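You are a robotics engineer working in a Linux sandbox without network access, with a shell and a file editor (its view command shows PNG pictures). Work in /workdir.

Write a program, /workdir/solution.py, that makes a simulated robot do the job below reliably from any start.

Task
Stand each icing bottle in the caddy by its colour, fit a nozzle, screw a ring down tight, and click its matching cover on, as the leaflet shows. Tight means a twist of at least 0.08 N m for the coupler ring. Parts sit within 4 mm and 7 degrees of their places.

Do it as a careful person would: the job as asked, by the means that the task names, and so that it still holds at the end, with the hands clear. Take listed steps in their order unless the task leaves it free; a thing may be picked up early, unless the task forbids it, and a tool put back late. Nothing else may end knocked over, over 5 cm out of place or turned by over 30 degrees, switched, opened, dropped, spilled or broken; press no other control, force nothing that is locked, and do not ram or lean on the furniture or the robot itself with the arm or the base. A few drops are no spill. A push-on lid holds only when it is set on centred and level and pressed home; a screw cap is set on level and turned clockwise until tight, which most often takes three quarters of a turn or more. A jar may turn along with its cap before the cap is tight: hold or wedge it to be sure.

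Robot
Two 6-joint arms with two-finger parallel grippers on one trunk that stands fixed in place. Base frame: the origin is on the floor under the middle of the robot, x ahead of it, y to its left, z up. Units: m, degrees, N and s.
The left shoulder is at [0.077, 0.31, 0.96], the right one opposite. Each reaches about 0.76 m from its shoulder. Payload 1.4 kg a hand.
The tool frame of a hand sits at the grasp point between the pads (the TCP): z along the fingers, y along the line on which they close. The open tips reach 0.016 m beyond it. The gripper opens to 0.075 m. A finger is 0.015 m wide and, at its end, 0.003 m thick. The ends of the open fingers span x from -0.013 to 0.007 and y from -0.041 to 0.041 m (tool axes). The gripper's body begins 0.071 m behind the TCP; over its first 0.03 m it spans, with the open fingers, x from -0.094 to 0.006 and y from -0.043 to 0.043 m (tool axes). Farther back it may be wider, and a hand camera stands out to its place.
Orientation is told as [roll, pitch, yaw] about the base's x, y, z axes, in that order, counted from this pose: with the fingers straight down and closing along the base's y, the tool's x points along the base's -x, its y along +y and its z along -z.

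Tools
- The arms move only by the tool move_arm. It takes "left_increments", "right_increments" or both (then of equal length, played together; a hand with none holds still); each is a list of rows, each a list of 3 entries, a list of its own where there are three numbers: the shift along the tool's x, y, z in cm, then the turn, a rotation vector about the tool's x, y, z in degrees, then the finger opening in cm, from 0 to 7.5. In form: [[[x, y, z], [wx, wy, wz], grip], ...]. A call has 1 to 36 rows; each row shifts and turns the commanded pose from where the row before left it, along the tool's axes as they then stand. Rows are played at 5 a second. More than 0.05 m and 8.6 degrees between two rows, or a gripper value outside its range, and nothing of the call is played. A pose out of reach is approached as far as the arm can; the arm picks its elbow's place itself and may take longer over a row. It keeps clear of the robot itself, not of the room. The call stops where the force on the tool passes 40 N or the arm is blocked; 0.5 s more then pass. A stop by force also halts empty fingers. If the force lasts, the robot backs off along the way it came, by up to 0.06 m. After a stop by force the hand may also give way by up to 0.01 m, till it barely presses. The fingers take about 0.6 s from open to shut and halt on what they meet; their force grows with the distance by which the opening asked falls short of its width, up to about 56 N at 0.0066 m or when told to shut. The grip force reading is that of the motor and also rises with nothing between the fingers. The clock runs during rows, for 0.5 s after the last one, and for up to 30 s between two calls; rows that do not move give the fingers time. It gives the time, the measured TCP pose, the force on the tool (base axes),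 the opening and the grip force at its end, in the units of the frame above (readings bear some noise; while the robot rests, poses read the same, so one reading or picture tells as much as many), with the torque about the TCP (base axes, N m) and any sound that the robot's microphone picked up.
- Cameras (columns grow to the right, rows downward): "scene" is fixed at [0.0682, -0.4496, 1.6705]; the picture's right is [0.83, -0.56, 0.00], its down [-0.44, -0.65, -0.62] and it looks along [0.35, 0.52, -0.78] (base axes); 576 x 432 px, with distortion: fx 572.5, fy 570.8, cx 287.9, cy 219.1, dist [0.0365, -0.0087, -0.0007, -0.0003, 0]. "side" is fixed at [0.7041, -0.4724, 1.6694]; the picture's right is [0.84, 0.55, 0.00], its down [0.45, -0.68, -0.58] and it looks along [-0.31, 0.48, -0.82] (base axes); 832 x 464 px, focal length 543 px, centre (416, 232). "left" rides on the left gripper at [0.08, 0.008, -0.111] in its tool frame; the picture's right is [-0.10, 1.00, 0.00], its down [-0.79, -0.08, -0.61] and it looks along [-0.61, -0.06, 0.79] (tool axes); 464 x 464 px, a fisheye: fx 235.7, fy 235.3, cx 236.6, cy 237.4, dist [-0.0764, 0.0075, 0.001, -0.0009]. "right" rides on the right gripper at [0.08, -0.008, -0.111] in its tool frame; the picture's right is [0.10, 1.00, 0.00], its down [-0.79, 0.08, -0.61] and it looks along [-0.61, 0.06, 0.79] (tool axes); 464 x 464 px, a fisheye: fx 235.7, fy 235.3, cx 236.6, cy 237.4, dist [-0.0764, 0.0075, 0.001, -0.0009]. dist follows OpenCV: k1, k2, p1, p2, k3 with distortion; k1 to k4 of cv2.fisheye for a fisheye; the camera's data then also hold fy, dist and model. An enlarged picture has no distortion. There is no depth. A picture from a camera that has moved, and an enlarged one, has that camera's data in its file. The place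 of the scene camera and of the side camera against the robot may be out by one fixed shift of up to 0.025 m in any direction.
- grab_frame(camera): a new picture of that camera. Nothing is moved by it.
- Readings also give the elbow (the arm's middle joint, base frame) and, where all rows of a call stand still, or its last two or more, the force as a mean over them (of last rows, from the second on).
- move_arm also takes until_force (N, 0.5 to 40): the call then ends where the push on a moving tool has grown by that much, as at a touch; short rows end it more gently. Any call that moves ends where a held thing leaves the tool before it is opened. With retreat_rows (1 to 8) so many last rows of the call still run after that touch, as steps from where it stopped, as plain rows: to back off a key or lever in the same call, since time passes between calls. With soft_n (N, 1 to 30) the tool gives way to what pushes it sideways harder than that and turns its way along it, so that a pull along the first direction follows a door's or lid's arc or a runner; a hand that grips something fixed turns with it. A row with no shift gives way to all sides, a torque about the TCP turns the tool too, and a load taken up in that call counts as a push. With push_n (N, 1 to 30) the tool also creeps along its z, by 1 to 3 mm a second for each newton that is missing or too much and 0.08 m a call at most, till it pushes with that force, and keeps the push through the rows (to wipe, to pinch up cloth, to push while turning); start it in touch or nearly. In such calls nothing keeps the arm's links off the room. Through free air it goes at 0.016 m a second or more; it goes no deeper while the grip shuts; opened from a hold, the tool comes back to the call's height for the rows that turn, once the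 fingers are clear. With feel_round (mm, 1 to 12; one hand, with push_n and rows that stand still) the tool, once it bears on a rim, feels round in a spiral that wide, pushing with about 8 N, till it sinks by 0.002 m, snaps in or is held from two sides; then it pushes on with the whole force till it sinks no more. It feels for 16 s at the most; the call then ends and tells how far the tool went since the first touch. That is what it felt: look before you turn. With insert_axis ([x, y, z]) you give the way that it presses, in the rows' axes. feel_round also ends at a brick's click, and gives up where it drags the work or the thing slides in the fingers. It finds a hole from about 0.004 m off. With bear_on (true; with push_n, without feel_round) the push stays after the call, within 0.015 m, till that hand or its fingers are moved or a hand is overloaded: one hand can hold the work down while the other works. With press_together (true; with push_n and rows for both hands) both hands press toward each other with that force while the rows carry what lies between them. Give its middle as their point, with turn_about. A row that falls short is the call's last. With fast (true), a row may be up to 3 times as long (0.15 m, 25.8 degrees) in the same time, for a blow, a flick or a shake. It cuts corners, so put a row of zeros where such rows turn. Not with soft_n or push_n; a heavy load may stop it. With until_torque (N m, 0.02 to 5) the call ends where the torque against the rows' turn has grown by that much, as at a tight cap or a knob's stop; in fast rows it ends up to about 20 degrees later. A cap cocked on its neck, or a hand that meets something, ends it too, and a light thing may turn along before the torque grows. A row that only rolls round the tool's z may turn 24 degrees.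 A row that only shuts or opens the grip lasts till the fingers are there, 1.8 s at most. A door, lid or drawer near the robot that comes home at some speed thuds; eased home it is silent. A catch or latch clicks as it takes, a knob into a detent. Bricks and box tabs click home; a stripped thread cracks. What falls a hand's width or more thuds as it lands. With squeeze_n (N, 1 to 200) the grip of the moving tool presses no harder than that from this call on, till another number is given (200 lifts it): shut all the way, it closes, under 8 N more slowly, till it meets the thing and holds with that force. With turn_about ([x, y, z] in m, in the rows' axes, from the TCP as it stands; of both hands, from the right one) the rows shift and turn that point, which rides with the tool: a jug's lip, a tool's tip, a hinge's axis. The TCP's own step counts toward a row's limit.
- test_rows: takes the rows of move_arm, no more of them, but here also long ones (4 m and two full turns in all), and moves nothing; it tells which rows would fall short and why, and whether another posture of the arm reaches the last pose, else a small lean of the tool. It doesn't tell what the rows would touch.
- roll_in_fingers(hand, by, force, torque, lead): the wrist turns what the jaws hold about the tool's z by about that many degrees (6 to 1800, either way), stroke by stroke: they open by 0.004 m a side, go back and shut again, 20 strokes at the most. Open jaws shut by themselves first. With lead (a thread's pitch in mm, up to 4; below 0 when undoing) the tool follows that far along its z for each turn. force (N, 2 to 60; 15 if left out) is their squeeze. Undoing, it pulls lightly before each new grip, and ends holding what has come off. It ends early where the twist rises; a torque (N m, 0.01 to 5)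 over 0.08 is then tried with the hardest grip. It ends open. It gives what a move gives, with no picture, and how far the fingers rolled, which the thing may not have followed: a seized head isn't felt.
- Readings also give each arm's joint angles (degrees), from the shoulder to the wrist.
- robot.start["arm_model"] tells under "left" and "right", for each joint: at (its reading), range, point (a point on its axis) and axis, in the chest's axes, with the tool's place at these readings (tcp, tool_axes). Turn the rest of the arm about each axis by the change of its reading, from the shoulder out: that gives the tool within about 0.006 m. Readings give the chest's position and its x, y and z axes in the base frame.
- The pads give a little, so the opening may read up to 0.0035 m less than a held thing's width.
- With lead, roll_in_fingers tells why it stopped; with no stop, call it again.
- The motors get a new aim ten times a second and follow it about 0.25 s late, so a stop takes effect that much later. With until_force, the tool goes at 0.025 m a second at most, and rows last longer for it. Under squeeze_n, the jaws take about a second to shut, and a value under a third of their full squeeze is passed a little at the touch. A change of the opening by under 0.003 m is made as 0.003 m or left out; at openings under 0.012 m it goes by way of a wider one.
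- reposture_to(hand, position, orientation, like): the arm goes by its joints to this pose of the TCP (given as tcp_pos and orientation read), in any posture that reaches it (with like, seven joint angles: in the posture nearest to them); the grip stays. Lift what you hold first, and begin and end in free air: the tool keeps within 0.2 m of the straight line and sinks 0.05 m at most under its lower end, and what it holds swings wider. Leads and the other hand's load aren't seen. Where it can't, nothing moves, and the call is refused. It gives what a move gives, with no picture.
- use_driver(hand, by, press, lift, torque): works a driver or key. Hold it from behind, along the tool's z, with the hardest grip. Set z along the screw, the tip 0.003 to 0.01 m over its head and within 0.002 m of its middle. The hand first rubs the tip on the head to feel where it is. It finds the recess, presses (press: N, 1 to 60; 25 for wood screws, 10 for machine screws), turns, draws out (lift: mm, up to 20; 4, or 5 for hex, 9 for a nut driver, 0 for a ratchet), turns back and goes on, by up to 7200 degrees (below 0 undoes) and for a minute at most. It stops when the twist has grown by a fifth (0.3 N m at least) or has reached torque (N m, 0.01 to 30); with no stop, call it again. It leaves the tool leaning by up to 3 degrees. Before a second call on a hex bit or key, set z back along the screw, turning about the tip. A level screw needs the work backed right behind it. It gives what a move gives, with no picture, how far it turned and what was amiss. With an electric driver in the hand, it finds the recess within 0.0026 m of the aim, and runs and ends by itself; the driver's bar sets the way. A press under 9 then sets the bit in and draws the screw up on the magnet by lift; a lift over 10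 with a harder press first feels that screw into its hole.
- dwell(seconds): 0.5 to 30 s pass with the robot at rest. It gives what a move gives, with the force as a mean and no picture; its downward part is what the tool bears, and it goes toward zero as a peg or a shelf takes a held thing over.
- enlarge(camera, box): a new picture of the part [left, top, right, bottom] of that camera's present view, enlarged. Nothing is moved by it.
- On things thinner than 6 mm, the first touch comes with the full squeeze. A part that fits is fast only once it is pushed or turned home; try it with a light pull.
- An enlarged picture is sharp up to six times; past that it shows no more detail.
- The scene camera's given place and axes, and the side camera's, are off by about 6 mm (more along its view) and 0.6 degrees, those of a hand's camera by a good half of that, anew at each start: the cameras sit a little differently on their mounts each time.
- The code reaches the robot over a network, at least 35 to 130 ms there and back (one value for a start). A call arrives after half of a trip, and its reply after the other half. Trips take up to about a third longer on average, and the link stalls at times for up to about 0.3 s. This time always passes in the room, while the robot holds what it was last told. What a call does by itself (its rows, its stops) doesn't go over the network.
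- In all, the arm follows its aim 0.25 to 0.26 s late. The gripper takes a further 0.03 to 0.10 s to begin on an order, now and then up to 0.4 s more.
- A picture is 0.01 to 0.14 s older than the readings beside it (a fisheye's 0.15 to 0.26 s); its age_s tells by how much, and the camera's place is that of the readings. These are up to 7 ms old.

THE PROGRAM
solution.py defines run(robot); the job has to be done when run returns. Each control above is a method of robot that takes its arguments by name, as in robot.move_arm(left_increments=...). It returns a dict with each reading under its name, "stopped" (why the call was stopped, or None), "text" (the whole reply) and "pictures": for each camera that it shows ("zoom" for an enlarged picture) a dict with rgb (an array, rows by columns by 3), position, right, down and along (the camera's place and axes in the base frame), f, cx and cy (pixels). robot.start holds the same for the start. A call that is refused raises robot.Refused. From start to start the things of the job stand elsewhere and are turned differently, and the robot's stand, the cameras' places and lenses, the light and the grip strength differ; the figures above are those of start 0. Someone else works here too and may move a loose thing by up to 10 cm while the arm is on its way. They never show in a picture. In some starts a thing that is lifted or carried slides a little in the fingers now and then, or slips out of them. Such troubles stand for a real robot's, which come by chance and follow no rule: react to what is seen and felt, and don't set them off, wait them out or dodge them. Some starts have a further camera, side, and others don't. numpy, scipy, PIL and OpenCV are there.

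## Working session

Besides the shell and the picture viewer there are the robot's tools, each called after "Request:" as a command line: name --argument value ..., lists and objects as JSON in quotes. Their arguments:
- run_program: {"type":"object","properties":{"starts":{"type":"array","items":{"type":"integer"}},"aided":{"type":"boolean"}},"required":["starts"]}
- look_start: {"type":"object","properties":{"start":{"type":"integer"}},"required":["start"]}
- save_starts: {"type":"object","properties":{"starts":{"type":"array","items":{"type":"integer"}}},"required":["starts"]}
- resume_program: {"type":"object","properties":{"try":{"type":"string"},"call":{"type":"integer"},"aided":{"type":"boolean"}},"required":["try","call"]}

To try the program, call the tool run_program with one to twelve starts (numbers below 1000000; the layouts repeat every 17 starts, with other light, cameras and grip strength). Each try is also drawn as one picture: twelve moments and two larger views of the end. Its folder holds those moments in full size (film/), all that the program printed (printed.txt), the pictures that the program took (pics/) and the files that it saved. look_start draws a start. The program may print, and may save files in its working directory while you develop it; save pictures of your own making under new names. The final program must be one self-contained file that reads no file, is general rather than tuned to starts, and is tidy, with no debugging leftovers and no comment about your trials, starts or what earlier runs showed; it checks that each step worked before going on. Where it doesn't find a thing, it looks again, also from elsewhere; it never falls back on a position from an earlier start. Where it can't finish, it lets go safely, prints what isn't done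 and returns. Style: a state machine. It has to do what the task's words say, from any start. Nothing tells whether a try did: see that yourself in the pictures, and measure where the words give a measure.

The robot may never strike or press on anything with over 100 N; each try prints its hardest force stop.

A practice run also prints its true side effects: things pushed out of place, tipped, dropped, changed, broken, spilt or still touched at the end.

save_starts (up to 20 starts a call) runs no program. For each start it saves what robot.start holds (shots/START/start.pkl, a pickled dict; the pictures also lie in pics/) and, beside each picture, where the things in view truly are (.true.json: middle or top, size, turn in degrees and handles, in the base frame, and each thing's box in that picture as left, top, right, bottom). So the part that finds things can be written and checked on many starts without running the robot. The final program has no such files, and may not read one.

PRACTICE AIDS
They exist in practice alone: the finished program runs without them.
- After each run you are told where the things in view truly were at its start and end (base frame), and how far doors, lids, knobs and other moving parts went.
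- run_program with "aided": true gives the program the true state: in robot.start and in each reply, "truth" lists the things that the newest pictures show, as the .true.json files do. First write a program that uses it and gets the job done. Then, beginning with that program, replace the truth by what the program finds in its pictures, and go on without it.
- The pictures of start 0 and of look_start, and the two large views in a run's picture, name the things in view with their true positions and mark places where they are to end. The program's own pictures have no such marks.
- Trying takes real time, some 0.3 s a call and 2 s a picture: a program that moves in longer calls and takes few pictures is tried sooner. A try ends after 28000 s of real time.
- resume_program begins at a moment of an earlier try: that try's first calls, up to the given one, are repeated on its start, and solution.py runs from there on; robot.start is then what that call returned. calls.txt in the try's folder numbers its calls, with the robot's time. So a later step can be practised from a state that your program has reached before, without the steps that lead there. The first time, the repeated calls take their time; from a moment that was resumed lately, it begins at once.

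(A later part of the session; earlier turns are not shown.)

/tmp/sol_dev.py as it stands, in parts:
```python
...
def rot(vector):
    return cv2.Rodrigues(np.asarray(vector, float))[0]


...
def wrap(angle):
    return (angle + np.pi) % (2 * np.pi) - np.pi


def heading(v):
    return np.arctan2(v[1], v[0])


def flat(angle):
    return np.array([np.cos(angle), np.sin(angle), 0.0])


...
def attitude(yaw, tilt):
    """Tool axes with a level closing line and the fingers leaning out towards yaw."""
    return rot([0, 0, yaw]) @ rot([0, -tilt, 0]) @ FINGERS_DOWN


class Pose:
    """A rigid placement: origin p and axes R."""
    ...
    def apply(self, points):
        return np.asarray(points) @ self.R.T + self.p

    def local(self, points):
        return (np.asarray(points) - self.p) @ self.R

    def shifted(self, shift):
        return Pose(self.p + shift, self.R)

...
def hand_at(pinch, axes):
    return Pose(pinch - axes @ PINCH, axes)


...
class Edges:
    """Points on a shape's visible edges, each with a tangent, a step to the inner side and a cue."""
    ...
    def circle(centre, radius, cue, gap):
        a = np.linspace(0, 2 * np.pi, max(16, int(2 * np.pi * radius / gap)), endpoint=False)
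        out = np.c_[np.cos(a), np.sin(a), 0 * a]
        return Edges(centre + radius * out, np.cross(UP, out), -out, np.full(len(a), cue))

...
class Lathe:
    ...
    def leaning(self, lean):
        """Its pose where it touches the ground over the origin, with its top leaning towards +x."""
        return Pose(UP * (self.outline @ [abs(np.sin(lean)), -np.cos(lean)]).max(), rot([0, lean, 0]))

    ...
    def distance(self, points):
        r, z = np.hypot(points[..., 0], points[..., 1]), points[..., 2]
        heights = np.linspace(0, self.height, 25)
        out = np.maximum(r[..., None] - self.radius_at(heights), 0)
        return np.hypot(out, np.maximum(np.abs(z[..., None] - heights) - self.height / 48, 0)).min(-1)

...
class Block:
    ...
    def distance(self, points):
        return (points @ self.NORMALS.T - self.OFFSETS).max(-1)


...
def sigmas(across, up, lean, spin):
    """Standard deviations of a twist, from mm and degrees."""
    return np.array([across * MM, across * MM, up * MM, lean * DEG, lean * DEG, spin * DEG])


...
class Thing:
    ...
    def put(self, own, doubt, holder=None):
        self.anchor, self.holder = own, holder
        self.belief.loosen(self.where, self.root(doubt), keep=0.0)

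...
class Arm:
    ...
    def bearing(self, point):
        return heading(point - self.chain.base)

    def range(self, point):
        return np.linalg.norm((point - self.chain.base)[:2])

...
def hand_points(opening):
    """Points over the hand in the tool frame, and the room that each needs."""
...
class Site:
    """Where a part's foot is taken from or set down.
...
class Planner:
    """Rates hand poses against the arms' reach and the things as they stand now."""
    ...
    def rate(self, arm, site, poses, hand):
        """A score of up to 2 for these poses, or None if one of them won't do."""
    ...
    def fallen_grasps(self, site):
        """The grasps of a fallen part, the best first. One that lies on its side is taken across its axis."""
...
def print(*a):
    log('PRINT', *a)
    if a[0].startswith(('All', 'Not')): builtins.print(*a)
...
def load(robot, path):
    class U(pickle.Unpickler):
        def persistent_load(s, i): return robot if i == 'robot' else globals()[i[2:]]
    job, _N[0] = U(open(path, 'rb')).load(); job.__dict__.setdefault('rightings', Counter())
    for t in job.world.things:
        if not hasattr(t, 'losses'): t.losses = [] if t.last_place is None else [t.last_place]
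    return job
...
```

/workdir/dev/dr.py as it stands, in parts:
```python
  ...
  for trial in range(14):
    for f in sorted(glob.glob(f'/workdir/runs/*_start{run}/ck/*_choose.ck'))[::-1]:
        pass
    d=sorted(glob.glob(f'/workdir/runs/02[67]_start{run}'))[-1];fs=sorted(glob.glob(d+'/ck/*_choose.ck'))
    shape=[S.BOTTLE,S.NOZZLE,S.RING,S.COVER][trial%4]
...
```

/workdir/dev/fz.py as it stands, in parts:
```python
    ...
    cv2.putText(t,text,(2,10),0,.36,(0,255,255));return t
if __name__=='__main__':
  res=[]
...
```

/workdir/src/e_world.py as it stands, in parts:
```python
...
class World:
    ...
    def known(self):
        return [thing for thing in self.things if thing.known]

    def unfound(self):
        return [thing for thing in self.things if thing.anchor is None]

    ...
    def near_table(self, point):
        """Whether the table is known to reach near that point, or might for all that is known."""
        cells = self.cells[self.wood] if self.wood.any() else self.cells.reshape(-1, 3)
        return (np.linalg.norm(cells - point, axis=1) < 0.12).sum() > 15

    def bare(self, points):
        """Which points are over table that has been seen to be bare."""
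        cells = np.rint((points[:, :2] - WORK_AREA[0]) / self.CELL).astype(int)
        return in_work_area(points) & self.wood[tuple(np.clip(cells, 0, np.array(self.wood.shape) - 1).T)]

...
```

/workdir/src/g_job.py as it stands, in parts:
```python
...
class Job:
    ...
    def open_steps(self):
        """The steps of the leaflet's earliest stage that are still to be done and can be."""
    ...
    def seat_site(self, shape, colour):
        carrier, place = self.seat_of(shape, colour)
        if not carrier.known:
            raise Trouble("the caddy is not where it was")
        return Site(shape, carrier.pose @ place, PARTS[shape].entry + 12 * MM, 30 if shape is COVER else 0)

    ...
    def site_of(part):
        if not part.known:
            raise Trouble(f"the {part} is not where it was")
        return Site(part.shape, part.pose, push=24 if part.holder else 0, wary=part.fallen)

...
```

View /workdir/view/m.png

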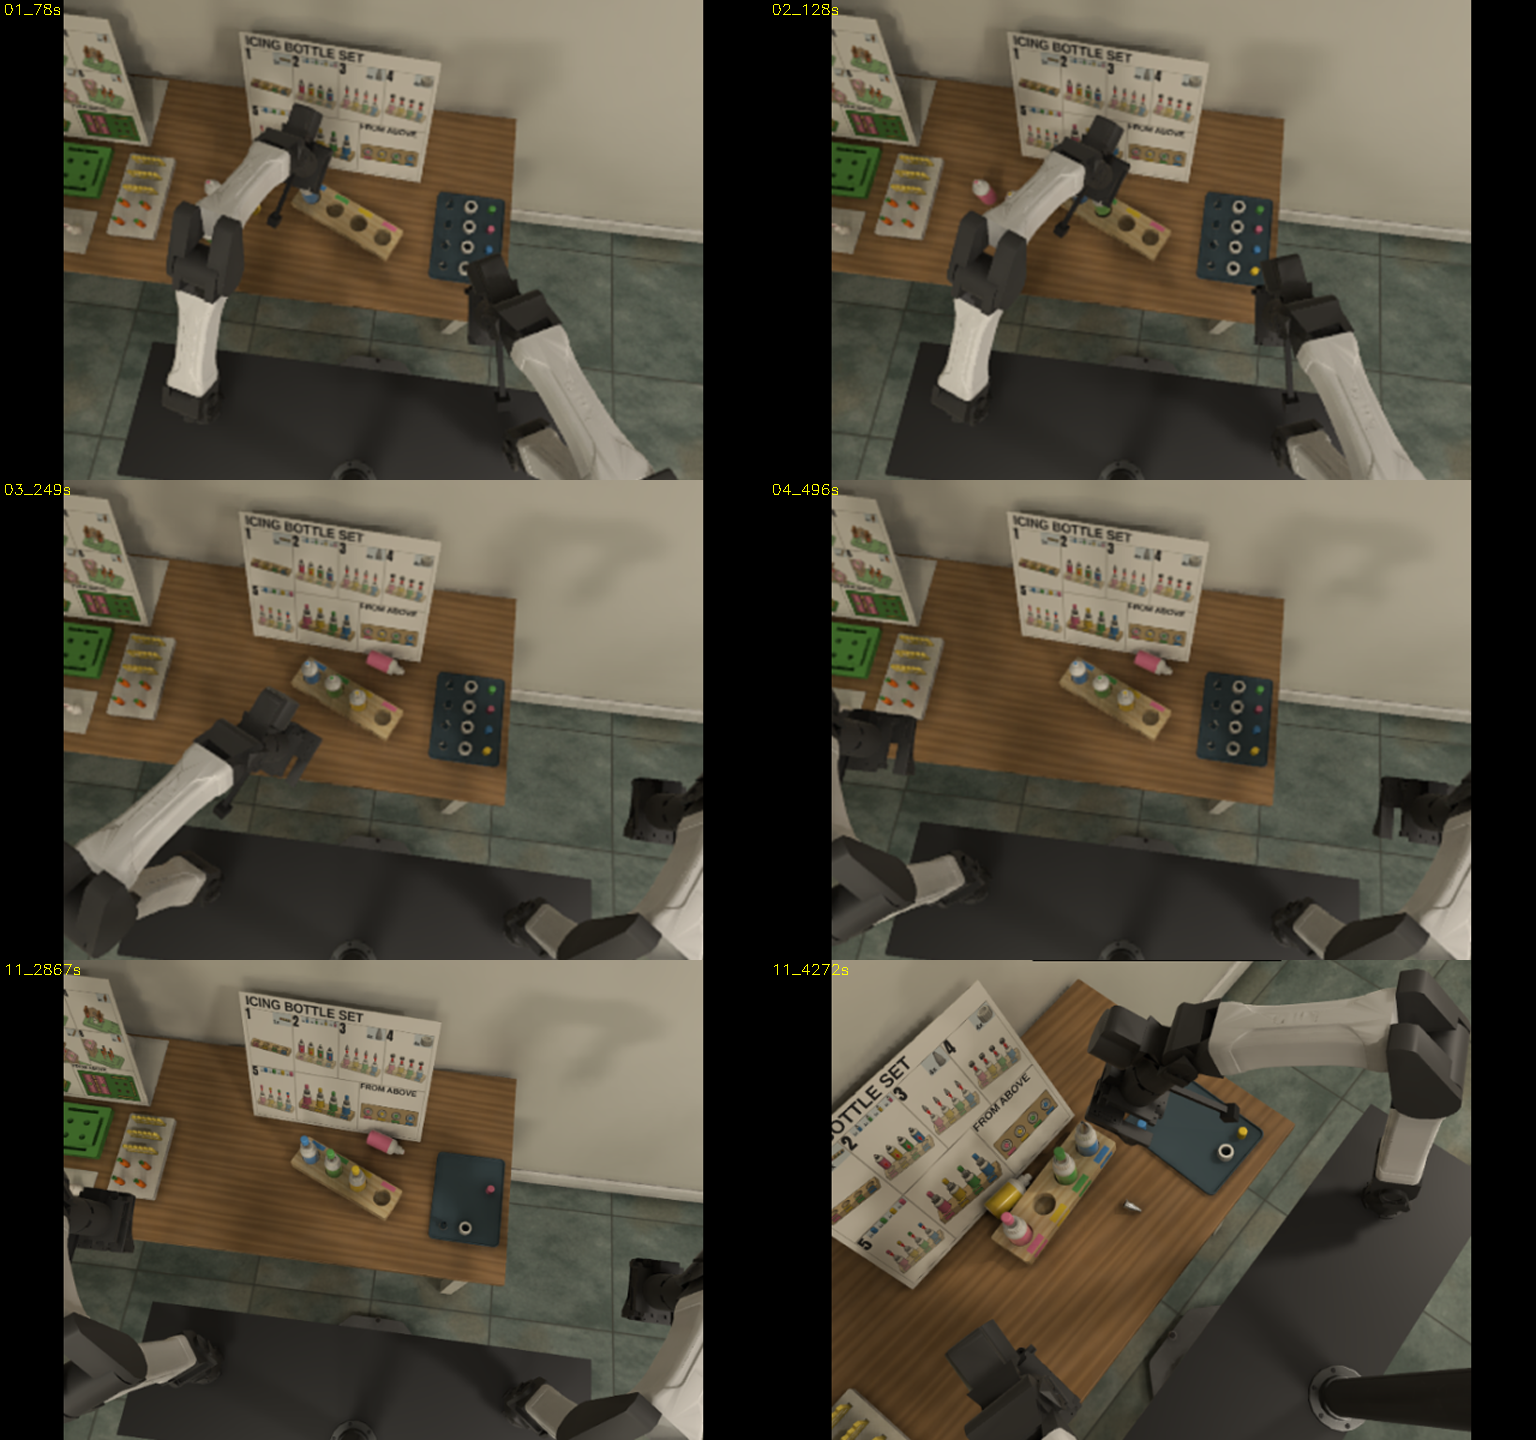

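```bash
cd /workdir && nproc && ls -d runs/02[67]_start* | tr '\n' ' '; sed -n 80,140p dev/debug.py; grep -n "^class \|^def \|^[A-Z_]* = " src/b_vision.py; sed -n '/^class Round/,/^class Caddy/p' src/b_vision.py | head -120
```

```text
2
runs/026_start117 runs/026_start118 runs/026_start119 runs/026_start120 runs/026_start121 runs/026_start122 runs/026_start123 runs/026_start124 runs/027_start120 runs/027_start123 runs/027_start125 runs/027_start126 runs/027_start127 runs/027_start128 runs/027_start129 runs/027_start130 runs/027_start131 runs/027_start132 runs/027_start133 runs/027_start137 for _n in ('survey', 'search', 'choose', 'fetch', 'carry', 'lower', 'set_down', 'release', 'inspect', 'press', 'press_on_top', 'screw', 'recover', 'finish', 'review', 'set_upright', 'unscrew'):
    if hasattr(Job, _n): _wrap(_n)
def STOP(job, name): return False
class _P(pickle.Pickler):
    def persistent_id(s, o):
        if isinstance(o, type) and globals().get(o.__name__) is o: return 'g:' + o.__name__
        if isinstance(o, (Lathe, Block)): return 'g:' + o.name.upper()
        if o is s.robot: return 'robot'
def save(job, name):
    os.makedirs('ck', exist_ok=True); link = job.world.link; state = link.state
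    link.state = {k: v for k, v in state.items() if k != 'pictures'}
    for a in job.world.arms: a.lens.soft = a.lens.rgb = a.lens.classes = None
    with open(f'ck/{_N[0]:04d}_{name}.ck', 'wb') as f:
        p = _P(f); p.robot = link.robot; p.dump((job, _N[0]))
    link.state = state
def load(robot, path):
    class U(pickle.Unpickler):
        def persistent_load(s, i): return robot if i == 'robot' else globals()[i[2:]]
    job, _N[0] = U(open(path, 'rb')).load(); job.__dict__.setdefault('rightings', Counter())
    for t in job.world.things:
        if not hasattr(t, 'losses'): t.losses = [] if t.last_place is None else [t.last_place]
    return job
def resume(robot, path):
    job = load(robot, path); job.survey = getattr(job, path.split('/')[-1][5:-3]); job.run()
6:COLOUR_NAMES = ("pink", "yellow", "green", "blue")
9:def colour_classes(rgb):
21:class Picture:
76:COMPASS = np.array([flat(k * np.pi / 4)[:2] for k in range(8)])
80:class Edges:
108:class Lathe:
188:def box_hides(points, eye, normals, offsets):
199:class Block:
212:class Plate(Block):
220:class Leaflet(Block):
234:class Caddy(Block):
264:class Fingers:
292:BOTTLE = Lathe(
297:NOZZLE = Lathe(
302:RING = Lathe(
308:COVER = Lathe(
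313:BOTTLE_TIP = Edges.circle(UP * BOTTLE.height, 2 * MM, ANY, MM).points
319:def edge_strength(step, colour, cues):
330:class View:
484:class Fit:
498:def best_apart(found, gap, count):
507:def sweep_part(view, shape, stances, classes):
528:def sweep_slide(view, shape, pose, tool):
540:def sweep_caddy(view):
562:def sweep_leaflet(view, caddy):
```

```bash
cd /workdir && sed -n 108,316p src/b_vision.py; sed -n '/^class Thing/,/^class Calib/p' src/c_filter.py
```

```text
class Lathe:
    """A round part about its z axis, with its foot at the origin. All figures are in mm.

    outline and bore are (radius, height) pairs; rims are (radius, height, cue) creases or colour
    borders; walls are (radius, height, radius, height, cue) stretches that show as silhouettes;
    skin is the height at which its own colour shows; finest is the largest pixel at which it can be told;
    least is the share of its edge points that a picture has to bear out; rests are the leans, in degrees,
    at which it can come to rest; hollow is the radius of the opening that it shows from below.
    """

    STEPS = np.r_[np.arange(1, 12), np.arange(12, 110, 2)] * MM

    def __init__(self, name, outline, rims, walls, skin, finest, least, rests, hollow=0, bore=None):
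        self.name, self.skin, self.finest, self.least = name, skin * MM, finest * MM, least
        self.rests, self.hollow = np.array(rests) * DEG, hollow * MM
        self.outline = np.array(outline) * MM
        self.bore = None if bore is None else np.array(bore) * MM
        self.rims = [(r * MM, z * MM, cue) for r, z, cue in rims]
        self.walls = [(*(np.array(wall[:4]) * MM), wall[4]) for wall in walls]
        self.radius, self.height = self.outline.max(0)
        self.middle = UP * self.height / 2
        self.span = np.hypot(self.radius, self.height / 2)

    def hides(self, points, eye, grow):
        """Which points the part hides from the eye."""
        sight = unit(eye - points)
        ahead = np.maximum(((self.middle - points) * sight).sum(1) - self.span, 0)
        near = np.linalg.norm(np.cross(self.middle - points, sight), axis=1) < self.span + abs(grow)
        way = points[near, None] + sight[near, None] * (ahead[near, None] + self.STEPS)[..., None]
        r, z = np.hypot(way[..., 0], way[..., 1]), way[..., 2]
        solid = (z > -grow) & (z < self.height + grow) & (r < self.radius_at(z) + grow)
        if self.bore is not None:
            solid &= r > np.interp(z, *self.bore.T[::-1]) - grow
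        hidden = np.zeros(len(points), bool)
        hidden[near] = solid.any(1)
        return hidden

    def leaning(self, lean):
        """Its pose where it touches the ground over the origin, with its top leaning towards +x."""
        return Pose(UP * (self.outline @ [abs(np.sin(lean)), -np.cos(lean)]).max(), rot([0, lean, 0]))

    def topples(self, rest):
        """How much farther it may lean before it falls from that rest into another."""
        corner = np.arctan(2 * self.radius / self.height)
        return np.pi / 2 - corner if np.sin(rest) > 0.5 else corner

    def stances(self, lean, height):
        """Its poses, turned every way that looks different, as it rests at that lean on a ground of that height."""
        turns = np.arange(0, 360, 10 if np.sin(lean) > 0.1 else 360) * DEG
        return [Pose(UP * height, rot(turn * UP)) @ self.leaning(lean) for turn in turns]

    def radius_at(self, height):
        return np.interp(height, *self.outline.T[::-1])

    def distance(self, points):
        r, z = np.hypot(points[..., 0], points[..., 1]), points[..., 2]
        heights = np.linspace(0, self.height, 25)
        out = np.maximum(r[..., None] - self.radius_at(heights), 0)
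        return np.hypot(out, np.maximum(np.abs(z[..., None] - heights) - self.height / 48, 0)).min(-1)

    def skin_points(self, feet, axis, eye, aside=0.0):
        """Where parts standing on these feet show their own colour to the eye."""
        core = feet + self.skin * axis
        across = unit(np.cross(axis, eye - core))
        return core + self.radius_at(self.skin) * (np.cos(aside) * np.cross(across, axis) + np.sin(aside) * across)

    def edges(self, eye, gap):
        parts = [Edges.circle(UP * z, r, cue, gap) for r, z, cue in self.rims]
        if self.hollow and eye[2] < 0:
            parts.append(Edges.circle(np.zeros(3), self.hollow, DARK, gap))
        for r0, z0, r1, z1, cue in self.walls:
            cosine = (r0 + (r0 - r1) / (z1 - z0) * (z0 - eye[2])) / (np.hypot(*eye[:2]) + 1e-9)
            if abs(cosine) < 0.97:
                for side in (1, -1):
                    out = flat(heading(eye) + side * np.arccos(cosine))
                    parts.append(Edges.line(out * r0 + UP * z0, out * r1 + UP * z1, -out, cue, gap))
        edges = Edges.join(parts)
        return edges.only(~self.hides(edges.points, eye, -0.15 * MM))


def box_hides(points, eye, normals, offsets):
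    """Which points the convex solid {normals . x <= offsets} hides from the eye."""
    start = offsets - normals @ eye
    pace = (points - eye) @ normals.T
    with np.errstate(divide="ignore", invalid="ignore"):
        share = start / pace
    enter = np.where(pace < 0, share, 0).max(1)
    leave = np.where(pace >= 0, share, 1).min(1)
    return enter < np.minimum(leave, 1)


class Block:
    """A convex solid, given by its faces' outward NORMALS and their OFFSETS from the origin."""

    NORMALS = OFFSETS = None
    finest, least = 3 * MM, 0.55

    def hides(self, points, eye, grow):
        return box_hides(points, eye, self.NORMALS, self.OFFSETS + grow)

    def distance(self, points):
        return (points @ self.NORMALS.T - self.OFFSETS).max(-1)


class Plate(Block):
    """The robot's cross plate, on which both arms stand, in the base frame."""

    NORMALS = np.array([[1, 0, 0], [0, 1, 0], [0, -1, 0], [0, 0, 1.0]])
    OFFSETS = np.array([0.163, 0.435, 0.435, 0.85])
    middle, span = np.zeros(3), np.inf


class Leaflet(Block):
    """The leaflet on its stand, with the middle of its lower edge at the origin, leaning towards +x."""

    HALF, LEAN, HEIGHT = 0.215, 35 * DEG, 0.27
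    NORMALS = np.array([[-np.cos(LEAN), 0, np.sin(LEAN)], [1, 0, 0], [0, 1, 0], [0, -1, 0], [0, 0, 1]])
    OFFSETS = np.array([0, 0.2, HALF, HALF, HEIGHT])
    name, middle, span = "leaflet", np.zeros(3), HALF

    def edges(self, eye, gap):
        slope, half = np.array([np.sin(self.LEAN), 0, np.cos(self.LEAN)]), np.array([0, self.HALF, 0])
        sides = [Edges.line(k * half, k * half + 0.05 * slope, -k * unit(half), LIGHT, gap) for k in (1, -1)]
        return Edges.join(sides + [Edges.line(-half, half, slope, LIGHT, 3 * gap)])


class Caddy(Block):
    """The wooden block, with its foot's middle at the origin and its holes along x, pink to blue."""

    HALF = np.array([133, 40]) * MM
    HEIGHT, FLOOR = 28 * MM, 8 * MM
    HOLES = (np.arange(4) - 1.5) * 66 * MM
    HOLE_RADIUS = 21 * MM
    TAG_Y, TAG_HALF = -31 * MM, np.array([18, 6]) * MM
    TAGS = np.c_[HOLES, [TAG_Y] * 4, [HEIGHT] * 4]
    NORMALS = np.array([[1, 0, 0], [-1, 0, 0], [0, 1, 0], [0, -1, 0], [0, 0, 1.0]])
    OFFSETS = np.r_[np.repeat(HALF, 2), HEIGHT]
    name, middle, span = "caddy", UP * HEIGHT, 0.14

    def frame(self, centre, half, trim, cue, gap):
        lines = []
        for k in range(4):
            out, along = flat(k * np.pi / 2), flat((k + 1) * np.pi / 2)
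            middle, reach = centre + out * half[k % 2], along * (half[1 - k % 2] - trim)
            lines.append(Edges.line(middle - reach, middle + reach, -out, cue, gap))
        return lines

    def edges(self, eye, gap):
        gap *= 2
        parts = self.frame(self.middle, self.HALF, 6 * MM, ANY, gap * 1.5)
        for tag in self.TAGS:
            parts.append(Edges.circle(tag * [1, 0, 1], self.HOLE_RADIUS, ANY, gap))
            parts += self.frame(tag, self.TAG_HALF, MM, TINT, gap * 0.7)
        return Edges.join(parts)


class Fingers:
    """The gripper as its own camera sees it, in the tool frame."""

    OUTER = np.array([[6, 3.4, 13], [6, 5.7, 0], [6, 7.5, -10], [6, 15.7, -30], [6, 23.9, -50]]) * MM
    INNER = np.array([[-8.2, 0.1, 12], [-18.5, 0.1, 0], [-34.5, 1.6, -15], [-46.8, 2.3, -30]]) * MM
    name, middle, span = "fingers", np.zeros(3), 0.07

    def __init__(self, opening):
        self.half = opening / 2

    def hides(self, points, eye, grow):
        hidden = box_hides(points, eye, np.array([[1, 0, 0], [-1, 0, 0], [0, 1, 0], [0, -1, 0], [0, 0, 1.0]]),
                           np.array([10, 95, 28, 28, -56]) * MM + [grow, grow, self.half, self.half, grow])
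        for side in (1, -1):
            normals = np.array([[1, 0, 0], [0, 0, 1], [0, -side, 0], [0, side, 0.33], [-1, 0, 0.97]])
            offsets = np.array([6.5 * MM, 16 * MM, -self.half, self.half + 7.5 * MM, 19.5 * MM])
            hidden |= box_hides(points, eye, normals, offsets + grow)
        return hidden

    def edges(self, eye, gap):
        parts = []
        for side in (1, -1):
            for corners, inward in ((self.OUTER, [0, -side, 0]), (self.INNER, [1, 0, 0])):
                corners = corners * [1, side, 1] + [0, side * self.half, 0]
                parts += [Edges.line(a, b, inward, ANY, gap) for a, b in zip(corners, corners[1:])]
        return Edges.join(parts)


BOTTLE = Lathe(
    "bottle", skin=30, finest=2.4, least=0.6, rests=[0, 90],
    outline=[(19, 0), (19, 64), (17.5, 66.7), (10.5, 71.5), (10.5, 84), (7.4, 84.1), (5.6, 94)],
    rims=[(19, 57, TINT), (4.5, 94, TINT), (18.7, 0.6, ANY)],
    walls=[(19, 3, 19, 55, ANY)])
NOZZLE = Lathe(
    "nozzle", skin=14, finest=0.9, least=0.42, rests=[0, 105], hollow=7.25,
    outline=[(10, 0), (10, 1), (8.5, 1.1), (8.5, 11.5), (2.9, 32)],
    rims=[(10, 1, ANY), (8.55, 1.2, DARK), (2.9, 32, LIGHT), (2.1, 32, DARK)],
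    walls=[(8.5, 2, 8.5, 11, ANY), (7.7, 14.4, 3.1, 31, ANY)])
RING = Lathe(
    "ring", skin=9, finest=1.0, least=0.6, rests=[0, 90, 180], hollow=11,
    outline=[(14.5, 0), (14.5, 14.5), (13.8, 14.6), (13.8, 16)],
    bore=[(12, 0), (12, 14), (9.1, 14.1), (9.1, 16)],
    rims=[(9.1, 16, ANY), (14.45, 0, ANY), (13.8, 16, ANY)],
    walls=[(14.55, 1, 14.55, 14, ANY)])
COVER = Lathe(
    "cover", skin=11, finest=1.0, least=0.55, rests=[0, 90, 180], hollow=6.1,
    outline=[(8.5, 0), (8.5, 17.5), (7.8, 19.2), (6, 20)],
    rims=[(8.45, 0, TINT), (7.9, 19.1, TINT)],
    walls=[(8.5, 1, 8.5, 17, TINT)])
BOTTLE_TIP = Edges.circle(UP * BOTTLE.height, 2 * MM, ANY, MM).points
CADDY, LEAFLET, PLATE = Caddy(), Leaflet(), Plate()


class Thing:
    """A thing with an estimated pose, relative to its holder (an arm or another thing) if it has one."""

    def __init__(self, belief, shape, colour=None):
        self.belief, self.shape, self.colour = belief, shape, colour
        self.where = belief.add(np.zeros(6))
        self.anchor = self.holder = None
        self.fast, self.losses = False, []

    def __str__(self):
        return self.shape.name if self.colour is None else f"{COLOUR_NAMES[self.colour]} {self.shape.name}"

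    @property
    def known(self):
        return self.anchor is not None and (not isinstance(self.holder, Thing) or self.holder.known)

    @property
    def in_hand(self):
        return self.holder is not None and not isinstance(self.holder, Thing)

    @property
    def fallen(self):
        return self.pose.axis[2] < np.cos(45 * DEG)

    @property
    def own(self):
        return self.anchor.nudged(self.belief.x[self.where])

    @property
    def pose(self):
        return self.holder.pose @ self.own if self.holder else self.own

    @property
    def middle(self):
        return self.pose.apply(self.shape.middle)

    def root(self, doubt):
        """A square root of the covariance for that doubt; a thing in the hand pivots about the pinch."""
        return twist_map(PINCH, self.anchor.p, self.anchor.R) * doubt if self.in_hand else np.diag(doubt)

    def put(self, own, doubt, holder=None):
        self.anchor, self.holder = own, holder
        self.belief.loosen(self.where, self.root(doubt), keep=0.0)

    def loosen(self, doubt):
        self.belief.loosen(self.where, self.root(doubt))

    def grip(self, arm, doubt):
        """The closing pads centre the thing between them and square it; what else is known of it stays."""
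        pose, tool = self.pose, arm.pose
        apart = self.sensitivity(pose.p) - arm.sensitivity(pose.p)
        self.belief.redefine(self.where, twist_map(pose.p, pose.p, tool.R.T) @ apart)
        hold = tool.inverse() @ pose
        self.anchor, self.holder = squared(Pose(hold.p * [1, 0, 1], turn_onto(UP, hold.axis * [1, 0, 1]))), arm
        self.belief.loosen(self.where, self.root(doubt), keep=np.array([1, 0, 1, 0, 1, 0]))
        self.losses = []

    def lose(self):
        self.losses.append(self.middle)
        self.anchor = self.holder = None
        self.fast = False

    def misled_at(self, point):
        """Whether the thing has been lost there so often that it must be something else that shows there."""
        return sum(np.linalg.norm(place - point) < 0.025 for place in self.losses) >= 3

    def sensitivity(self, point):
        """How the state moves the thing, as a twist about that point."""
        H = self.holder.sensitivity(point) if self.holder else self.belief.blank()
        H[:, self.where] = twist_map(self.pose.p, point, self.holder.pose.R if self.holder else np.eye(3))
        return H


class Calibration:
```

```bash
cd /workdir && cat > dev/cov.py <<'EOF'
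# coverage of lying-bottle places by grasp families
from rp import *
import time,collections
DEG,MM,UP=S.DEG,S.MM,S.UP
B=S.BOTTLE
def skin(pose): return pose.apply(np.vstack([S.Edges.circle(UP*z,r,S.ANY,.006).points for r,z in B.outline]+[S.Edges.circle(UP*z*MM,.019,S.ANY,.006).points for z in (16,32,48)]))
def lying(m,h): 
    P=S.Pose(np.r_[0,0,.74],S.rot(h*UP))@B.leaning(np.pi/2);return P.shifted((np.r_[m,0]-P.apply(UP*.04))*[1,1,0])
def free(w,P): 
    k=skin(P);return all(t.shape.distance(t.pose.local(k)).min()>0.0002 for t in w.known())
def sample(w,job,part,rng):
    a=part.pose.p[:2];b=job.seat_site(B,part.colour).foot.p[:2];part.anchor=None
    while True:
        m=a+rng.uniform(0.1,1)*(b-a)+rng.normal(0,.05,2);h=rng.uniform(0,2*np.pi)
        if free(w,lying(m,h)): break
    d=rng.exponential(.06);s=rng.choice([-1,1])
    for _ in range(int(d/.002)):
        st=s*.002*S.flat(h+np.pi/2)[:2]
        for dh in (0,.03,-.03,.06,-.06):
            if free(w,lying(m+st,h+dh)): m=m+st;h+=dh;break
        else: break
    return lying(m,h)
def table_ok(tool,opening):
    pts,room=S.hand_points(opening);return tool.apply(pts)[:,2].min()>.74+1.5*MM
def family(pl,w,pose,rolls,pinches,opening,tilts,wary=True):
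    hand=S.hand_points(opening);site=S.Site(B,pose);axis=pose.axis
    for roll in rolls:
      for pinch in pinches:
        for arm in w.arms:
            if arm.range(pose.p)>.72: continue
            for side in (1,-1):
                yaw=S.heading(side*axis)
                if abs(S.wrap(yaw-arm.bearing(pose.p)))>135*DEG: continue
                for tilt in tilts:
                    R=S.rot(roll*axis)@S.attitude(yaw,-side*tilt)
                    tool=S.hand_at(pose.apply(UP*pinch),R)
                    if not table_ok(tool,opening): continue
                    body=tool.apply(hand[0]);room=hand[1]
                    if wary and not w.bare(body[(room>.01)&(body[:,2]-room<.79)]).all(): continue
                    if pl.rate(arm,site,[tool,tool.shifted(.022*UP),tool@S.Pose([0,0,-.06])],hand): return arm.side[0],round(roll/DEG),round(pinch/MM),round(tilt/DEG)
if __name__=='__main__':
  rng=np.random.default_rng(int(sys.argv[1]));stat=collections.Counter()
  for run in sys.argv[2:]:
    d=sorted(glob.glob(f'/workdir/runs/02[67]_start{run}'))[-1];fs=sorted(glob.glob(d+'/ck/*_choose.ck'))
    for trial in range(12):
        for f in fs:
            job=S.load(object(),f);w=job.world;st=job.open_steps()
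            if not w.unfound() and st and st[0][0] is B and len(st)<=1+trial%4: break
        loose=[p for p in w.parts if p.shape is B and not p.holder];part=loose[rng.integers(len(loose))]
        pose=sample(w,job,part,rng);m=pose.apply(UP*.04)
        if m[0]<.2 or not w.near_table(m): stat['off']+=1;continue
        part.put(pose,S.sigmas(1,1,1,1));pl=S.Planner(w,job.AMPLE_MARGIN);T=pl.FALLEN_TILTS
        gap=min((t.shape.distance(t.pose.local(skin(pose))).min(),t.shape.name) for t in w.known() if t is not part)
        res=None
        for name,fn in (('cur',lambda:bool(pl.fallen_grasps(job.site_of(part)))),
            ('roll',lambda:family(pl,w,pose,np.array([10,-10,17,-17])*DEG,[.05],.053,T)),
            ('pinch',lambda:family(pl,w,pose,np.array([0,10,-10,17,-17])*DEG,[.05,.03,.012],.053,T)),
            ('narrow',lambda:family(pl,w,pose,np.array([0,10,-10,17,-17,24,-24])*DEG,[.05,.03,.012],.047,T)),
            ('neck',lambda:family(pl,w,pose,np.array([0,12,-12,24,-24,35,-35])*DEG,[.079],.032,T))):
            res=fn()
            if res: break
        else: name='none'
        stat[name]+=1
        print(run,name,res,m[:2].round(2),'rng',round(min(a.range(m) for a in w.arms),2),'hd',round(S.heading(pose.axis)/DEG),'gap',round(gap[0]/MM),gap[1],flush=True)
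  print(stat)
EOF
cd dev && (timeout 560 python3 cov.py 1 117 118 119 120 121 122 123 124 > /tmp/c1.txt 2>&1 & timeout 560 python3 cov.py 2 125 126 127 128 129 130 131 132 133 > /tmp/c2.txt 2>&1; wait); cat /tmp/c1.txt /tmp/c2.txt | grep -v " cur " | tail -120;  cat /tmp/c1.txt /tmp/c2.txt | grep -c " cur "
```

```text
117 roll ('l', -17, 50, -12) [0.6  0.26] rng 0.54 hd 66 gap 1 leaflet
118 pinch ('l', 0, 12, -12) [0.35 0.26] rng 0.29 hd -102 gap 1 bottle
118 pinch ('l', 0, 12, -24) [0.34 0.26] rng 0.28 hd -89 gap 7 bottle
118 neck ('l', 0, 79, 35) [0.42 0.21] rng 0.37 hd 180 gap 0 caddy
119 pinch ('l', 17, 30, -24) [0.55 0.38] rng 0.5 hd 57 gap 4 bottle
119 pinch ('l', 10, 30, 35) [0.64 0.37] rng 0.58 hd -91 gap 0 leaflet
119 neck ('l', -12, 79, 0) [0.61 0.18] rng 0.56 hd 71 gap 0 caddy
120 neck ('l', 12, 79, 10) [0.36 0.06] rng 0.39 hd -92 gap 0 caddy
120 pinch ('l', 0, 12, -24) [0.36 0.18] rng 0.32 hd -74 gap 1 caddy
120 narrow ('r', -24, 50, 0) [0.28 0.28] rng 0.23 hd 176 gap 0 bottle
121 pinch ('l', 0, 30, 10) [0.48 0.25] rng 0.43 hd -115 gap 1 caddy
121 pinch ('l', 0, 30, -24) [0.39 0.25] rng 0.34 hd -39 gap 0 bottle
121 pinch ('l', 0, 12, -12) [0.36 0.18] rng 0.32 hd 123 gap 9 bottle
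122 neck ('l', 0, 79, 22) [0.51 0.19] rng 0.46 hd 114 gap 1 caddy
122 pinch ('l', 0, 30, -24) [0.53 0.13] rng 0.5 hd -99 gap 1 caddy
122 pinch ('l', 0, 12, 10) [0.47 0.29] rng 0.41 hd -160 gap 1 bottle
122 pinch ('l', 0, 12, -12) [0.57 0.09] rng 0.55 hd -72 gap 0 leaflet
122 pinch ('l', 0, 12, -24) [0.36 0.35] rng 0.31 hd -7 gap 1 bottle
123 roll ('l', -10, 50, 0) [0.62 0.27] rng 0.56 hd 84 gap 0 leaflet
123 roll ('l', -10, 50, 0) [0.6  0.19] rng 0.55 hd 67 gap 9 leaflet
123 narrow ('l', -24, 50, 10) [0.61 0.09] rng 0.59 hd 84 gap 1 leaflet
123 pinch ('l', 0, 12, -24) [0.42 0.17] rng 0.38 hd 52 gap 9 bottle
124 pinch ('l', 0, 12, -24) [0.63 0.34] rng 0.57 hd 17 gap 0 leaflet
124 pinch ('l', 0, 30, -24) [0.64 0.44] rng 0.6 hd 15 gap 84 leaflet
124 pinch ('l', 0, 30, 0) [0.45 0.15] rng 0.42 hd -65 gap 1 caddy
124 roll ('l', -10, 50, 44) [0.69 0.51] rng 0.67 hd 164 gap 145 bottle
124 narrow ('l', 10, 12, -24) [0.67 0.36] rng 0.62 hd -26 gap 1 leaflet
124 pinch ('l', 0, 30, -24) [0.58 0.3 ] rng 0.52 hd -56 gap 0 caddy
124 pinch ('l', 0, 30, -12) [ 0.37 -0.01] rng 0.42 hd 12 gap 1 nozzle
Counter({'cur': 64, 'pinch': 18, 'roll': 4, 'neck': 4, 'off': 3, 'narrow': 3})
125 roll ('l', 17, 50, -12) [0.66 0.18] rng 0.61 hd -84 gap 16 leaflet
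125 neck ('l', -35, 79, -24) [0.62 0.11] rng 0.59 hd 5 gap 1 caddy
125 roll ('l', -17, 50, -24) [0.64 0.15] rng 0.6 hd 21 gap 6 leaflet
125 pinch ('l', 10, 12, -12) [0.55 0.01] rng 0.57 hd -67 gap 0 caddy
126 pinch ('r', 0, 30, 0) [ 0.48 -0.15] rng 0.45 hd -8 gap 1 nozzle
126 pinch ('l', -17, 12, -12) [0.49 0.29] rng 0.43 hd 15 gap 2 bottle
126 roll ('l', 10, 50, 0) [0.21 0.09] rng 0.26 hd 112 gap 187 caddy
127 roll ('l', 10, 50, 0) [0.54 0.27] rng 0.48 hd -127 gap 4 leaflet
127 pinch ('l', 0, 30, 0) [0.39 0.14] rng 0.37 hd -67 gap 1 caddy
128 narrow ('l', 0, 12, -24) [0.46 0.16] rng 0.42 hd -82 gap 1 caddy
128 pinch ('l', 0, 12, 10) [0.45 0.12] rng 0.43 hd -71 gap 1 caddy
128 neck ('l', 0, 79, 44) [0.51 0.24] rng 0.46 hd 175 gap 1 caddy
128 narrow ('l', 24, 50, 10) [0.63 0.26] rng 0.58 hd -91 gap 1 leaflet
129 pinch ('l', 0, 30, 0) [0.51 0.25] rng 0.45 hd -122 gap 0 caddy
129 narrow ('l', -17, 50, 35) [0.47 0.28] rng 0.41 hd 118 gap 2 bottle
129 pinch ('l', -17, 30, 0) [0.62 0.27] rng 0.57 hd 59 gap 1 leaflet
130 pinch ('l', 0, 12, 10) [ 0.45 -0.01] rng 0.48 hd 78 gap 1 caddy
130 roll ('l', -10, 50, 22) [0.45 0.4 ] rng 0.4 hd 154 gap 0 bottle
130 pinch ('l', 0, 12, -12) [0.5  0.26] rng 0.44 hd -24 gap 0 caddy
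130 neck ('r', 0, 79, 30) [0.45 0.  ] rng 0.49 hd -93 gap 1 caddy
130 roll ('l', 17, 50, -12) [0.46 0.24] rng 0.4 hd -70 gap 1 caddy
131 pinch ('r', 0, 12, 10) [ 0.5  -0.06] rng 0.5 hd -170 gap 1 caddy
131 none None [0.38 0.06] rng 0.4 hd 108 gap 0 caddy
131 pinch ('l', 0, 30, 10) [0.47 0.2 ] rng 0.42 hd 139 gap 1 caddy
131 none None [0.38 0.04] rng 0.42 hd 107 gap 0 caddy
132 roll ('l', 10, 50, -24) [0.36 0.15] rng 0.34 hd 11 gap 7 bottle
132 narrow ('l', 0, 12, -12) [0.4  0.11] rng 0.39 hd -2 gap 4 caddy
132 pinch ('r', 0, 30, 35) [ 0.5  -0.27] rng 0.44 hd 159 gap 1 nozzle
132 pinch ('l', 0, 12, 0) [0.34 0.09] rng 0.35 hd 20 gap 0 caddy
132 narrow ('l', -24, 50, 10) [0.52 0.08] rng 0.51 hd 91 gap 1 leaflet
132 pinch ('l', 0, 30, -24) [0.43 0.09] rng 0.42 hd -80 gap 1 caddy
133 roll ('l', 17, 50, 44) [0.56 0.17] rng 0.52 hd 123 gap 6 leaflet
133 neck ('l', 0, 79, -12) [0.5  0.18] rng 0.46 hd 10 gap 0 caddy
Counter({'cur': 75, 'pinch': 14, 'roll': 8, 'narrow': 5, 'neck': 4, 'none': 2})
139
```

```bash
cd /workdir && grep -n "\.pinch\|\.width\|\.opening" src/e_world.py src/f_plan.py src/g_job.py | grep -v "arm.opening)\|each.opening"; cat dev/build.py; cat dev/x5.py
```

```text
src/e_world.py:14:        self.seat, self.entry, self.pinch, self.width, self.toe = np.array([seat, entry, pinch, width, toe]) * MM
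src/e_world.py:16:        self.opening = self.width + 15 * MM
src/f_plan.py:30:    pinch = stance.apply(UP * max(PARTS[shape].pinch, lowest(tilt + lean)))
src/f_plan.py:55:        back = self.shape.height - PARTS[self.shape].pinch + 16 * MM
src/f_plan.py:103:        tool, (points, room) = site.tool(hold, yaw), hand_points(PARTS[site.shape].opening)
src/f_plan.py:218:        hand = hand_points(PARTS[RING].opening)
src/g_job.py:159:        return -3.8 * MM < self.arm.opening - PARTS[part.shape].width < 1.0 * MM
src/g_job.py:272:        arm.grip = PARTS[shape].opening
src/g_job.py:378:        arm.set_grip(PARTS[part.shape].opening)
src/g_job.py:482:        arm.set_grip(PARTS[RING].width + 11 * MM)
src/g_job.py:515:        arm.grip = PARTS[RING].opening
src/g_job.py:548:        if arm.grip < 0.01 and arm.opening > 3 * MM:
src/g_job.py:549:            arm.set_grip(min(arm.opening + 15 * MM, 0.075))
#!/usr/bin/env python3
# build.py [extra files...]: src/*.py + extras -> solution.py
import glob,sys,os
os.chdir('/workdir')
s=''.join(open(f).read() for f in sorted(glob.glob('src/*.py'))+sys.argv[1:])
compile(s,'solution.py','exec');open('solution.py','w').write(s);print(len(s.splitlines()),'lines')
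def STOP(job, name): return name == 'choose' and job.world.caddy.known and all(job.done(BOTTLE, c) for c in range(4)) or job.troubles > 8
```

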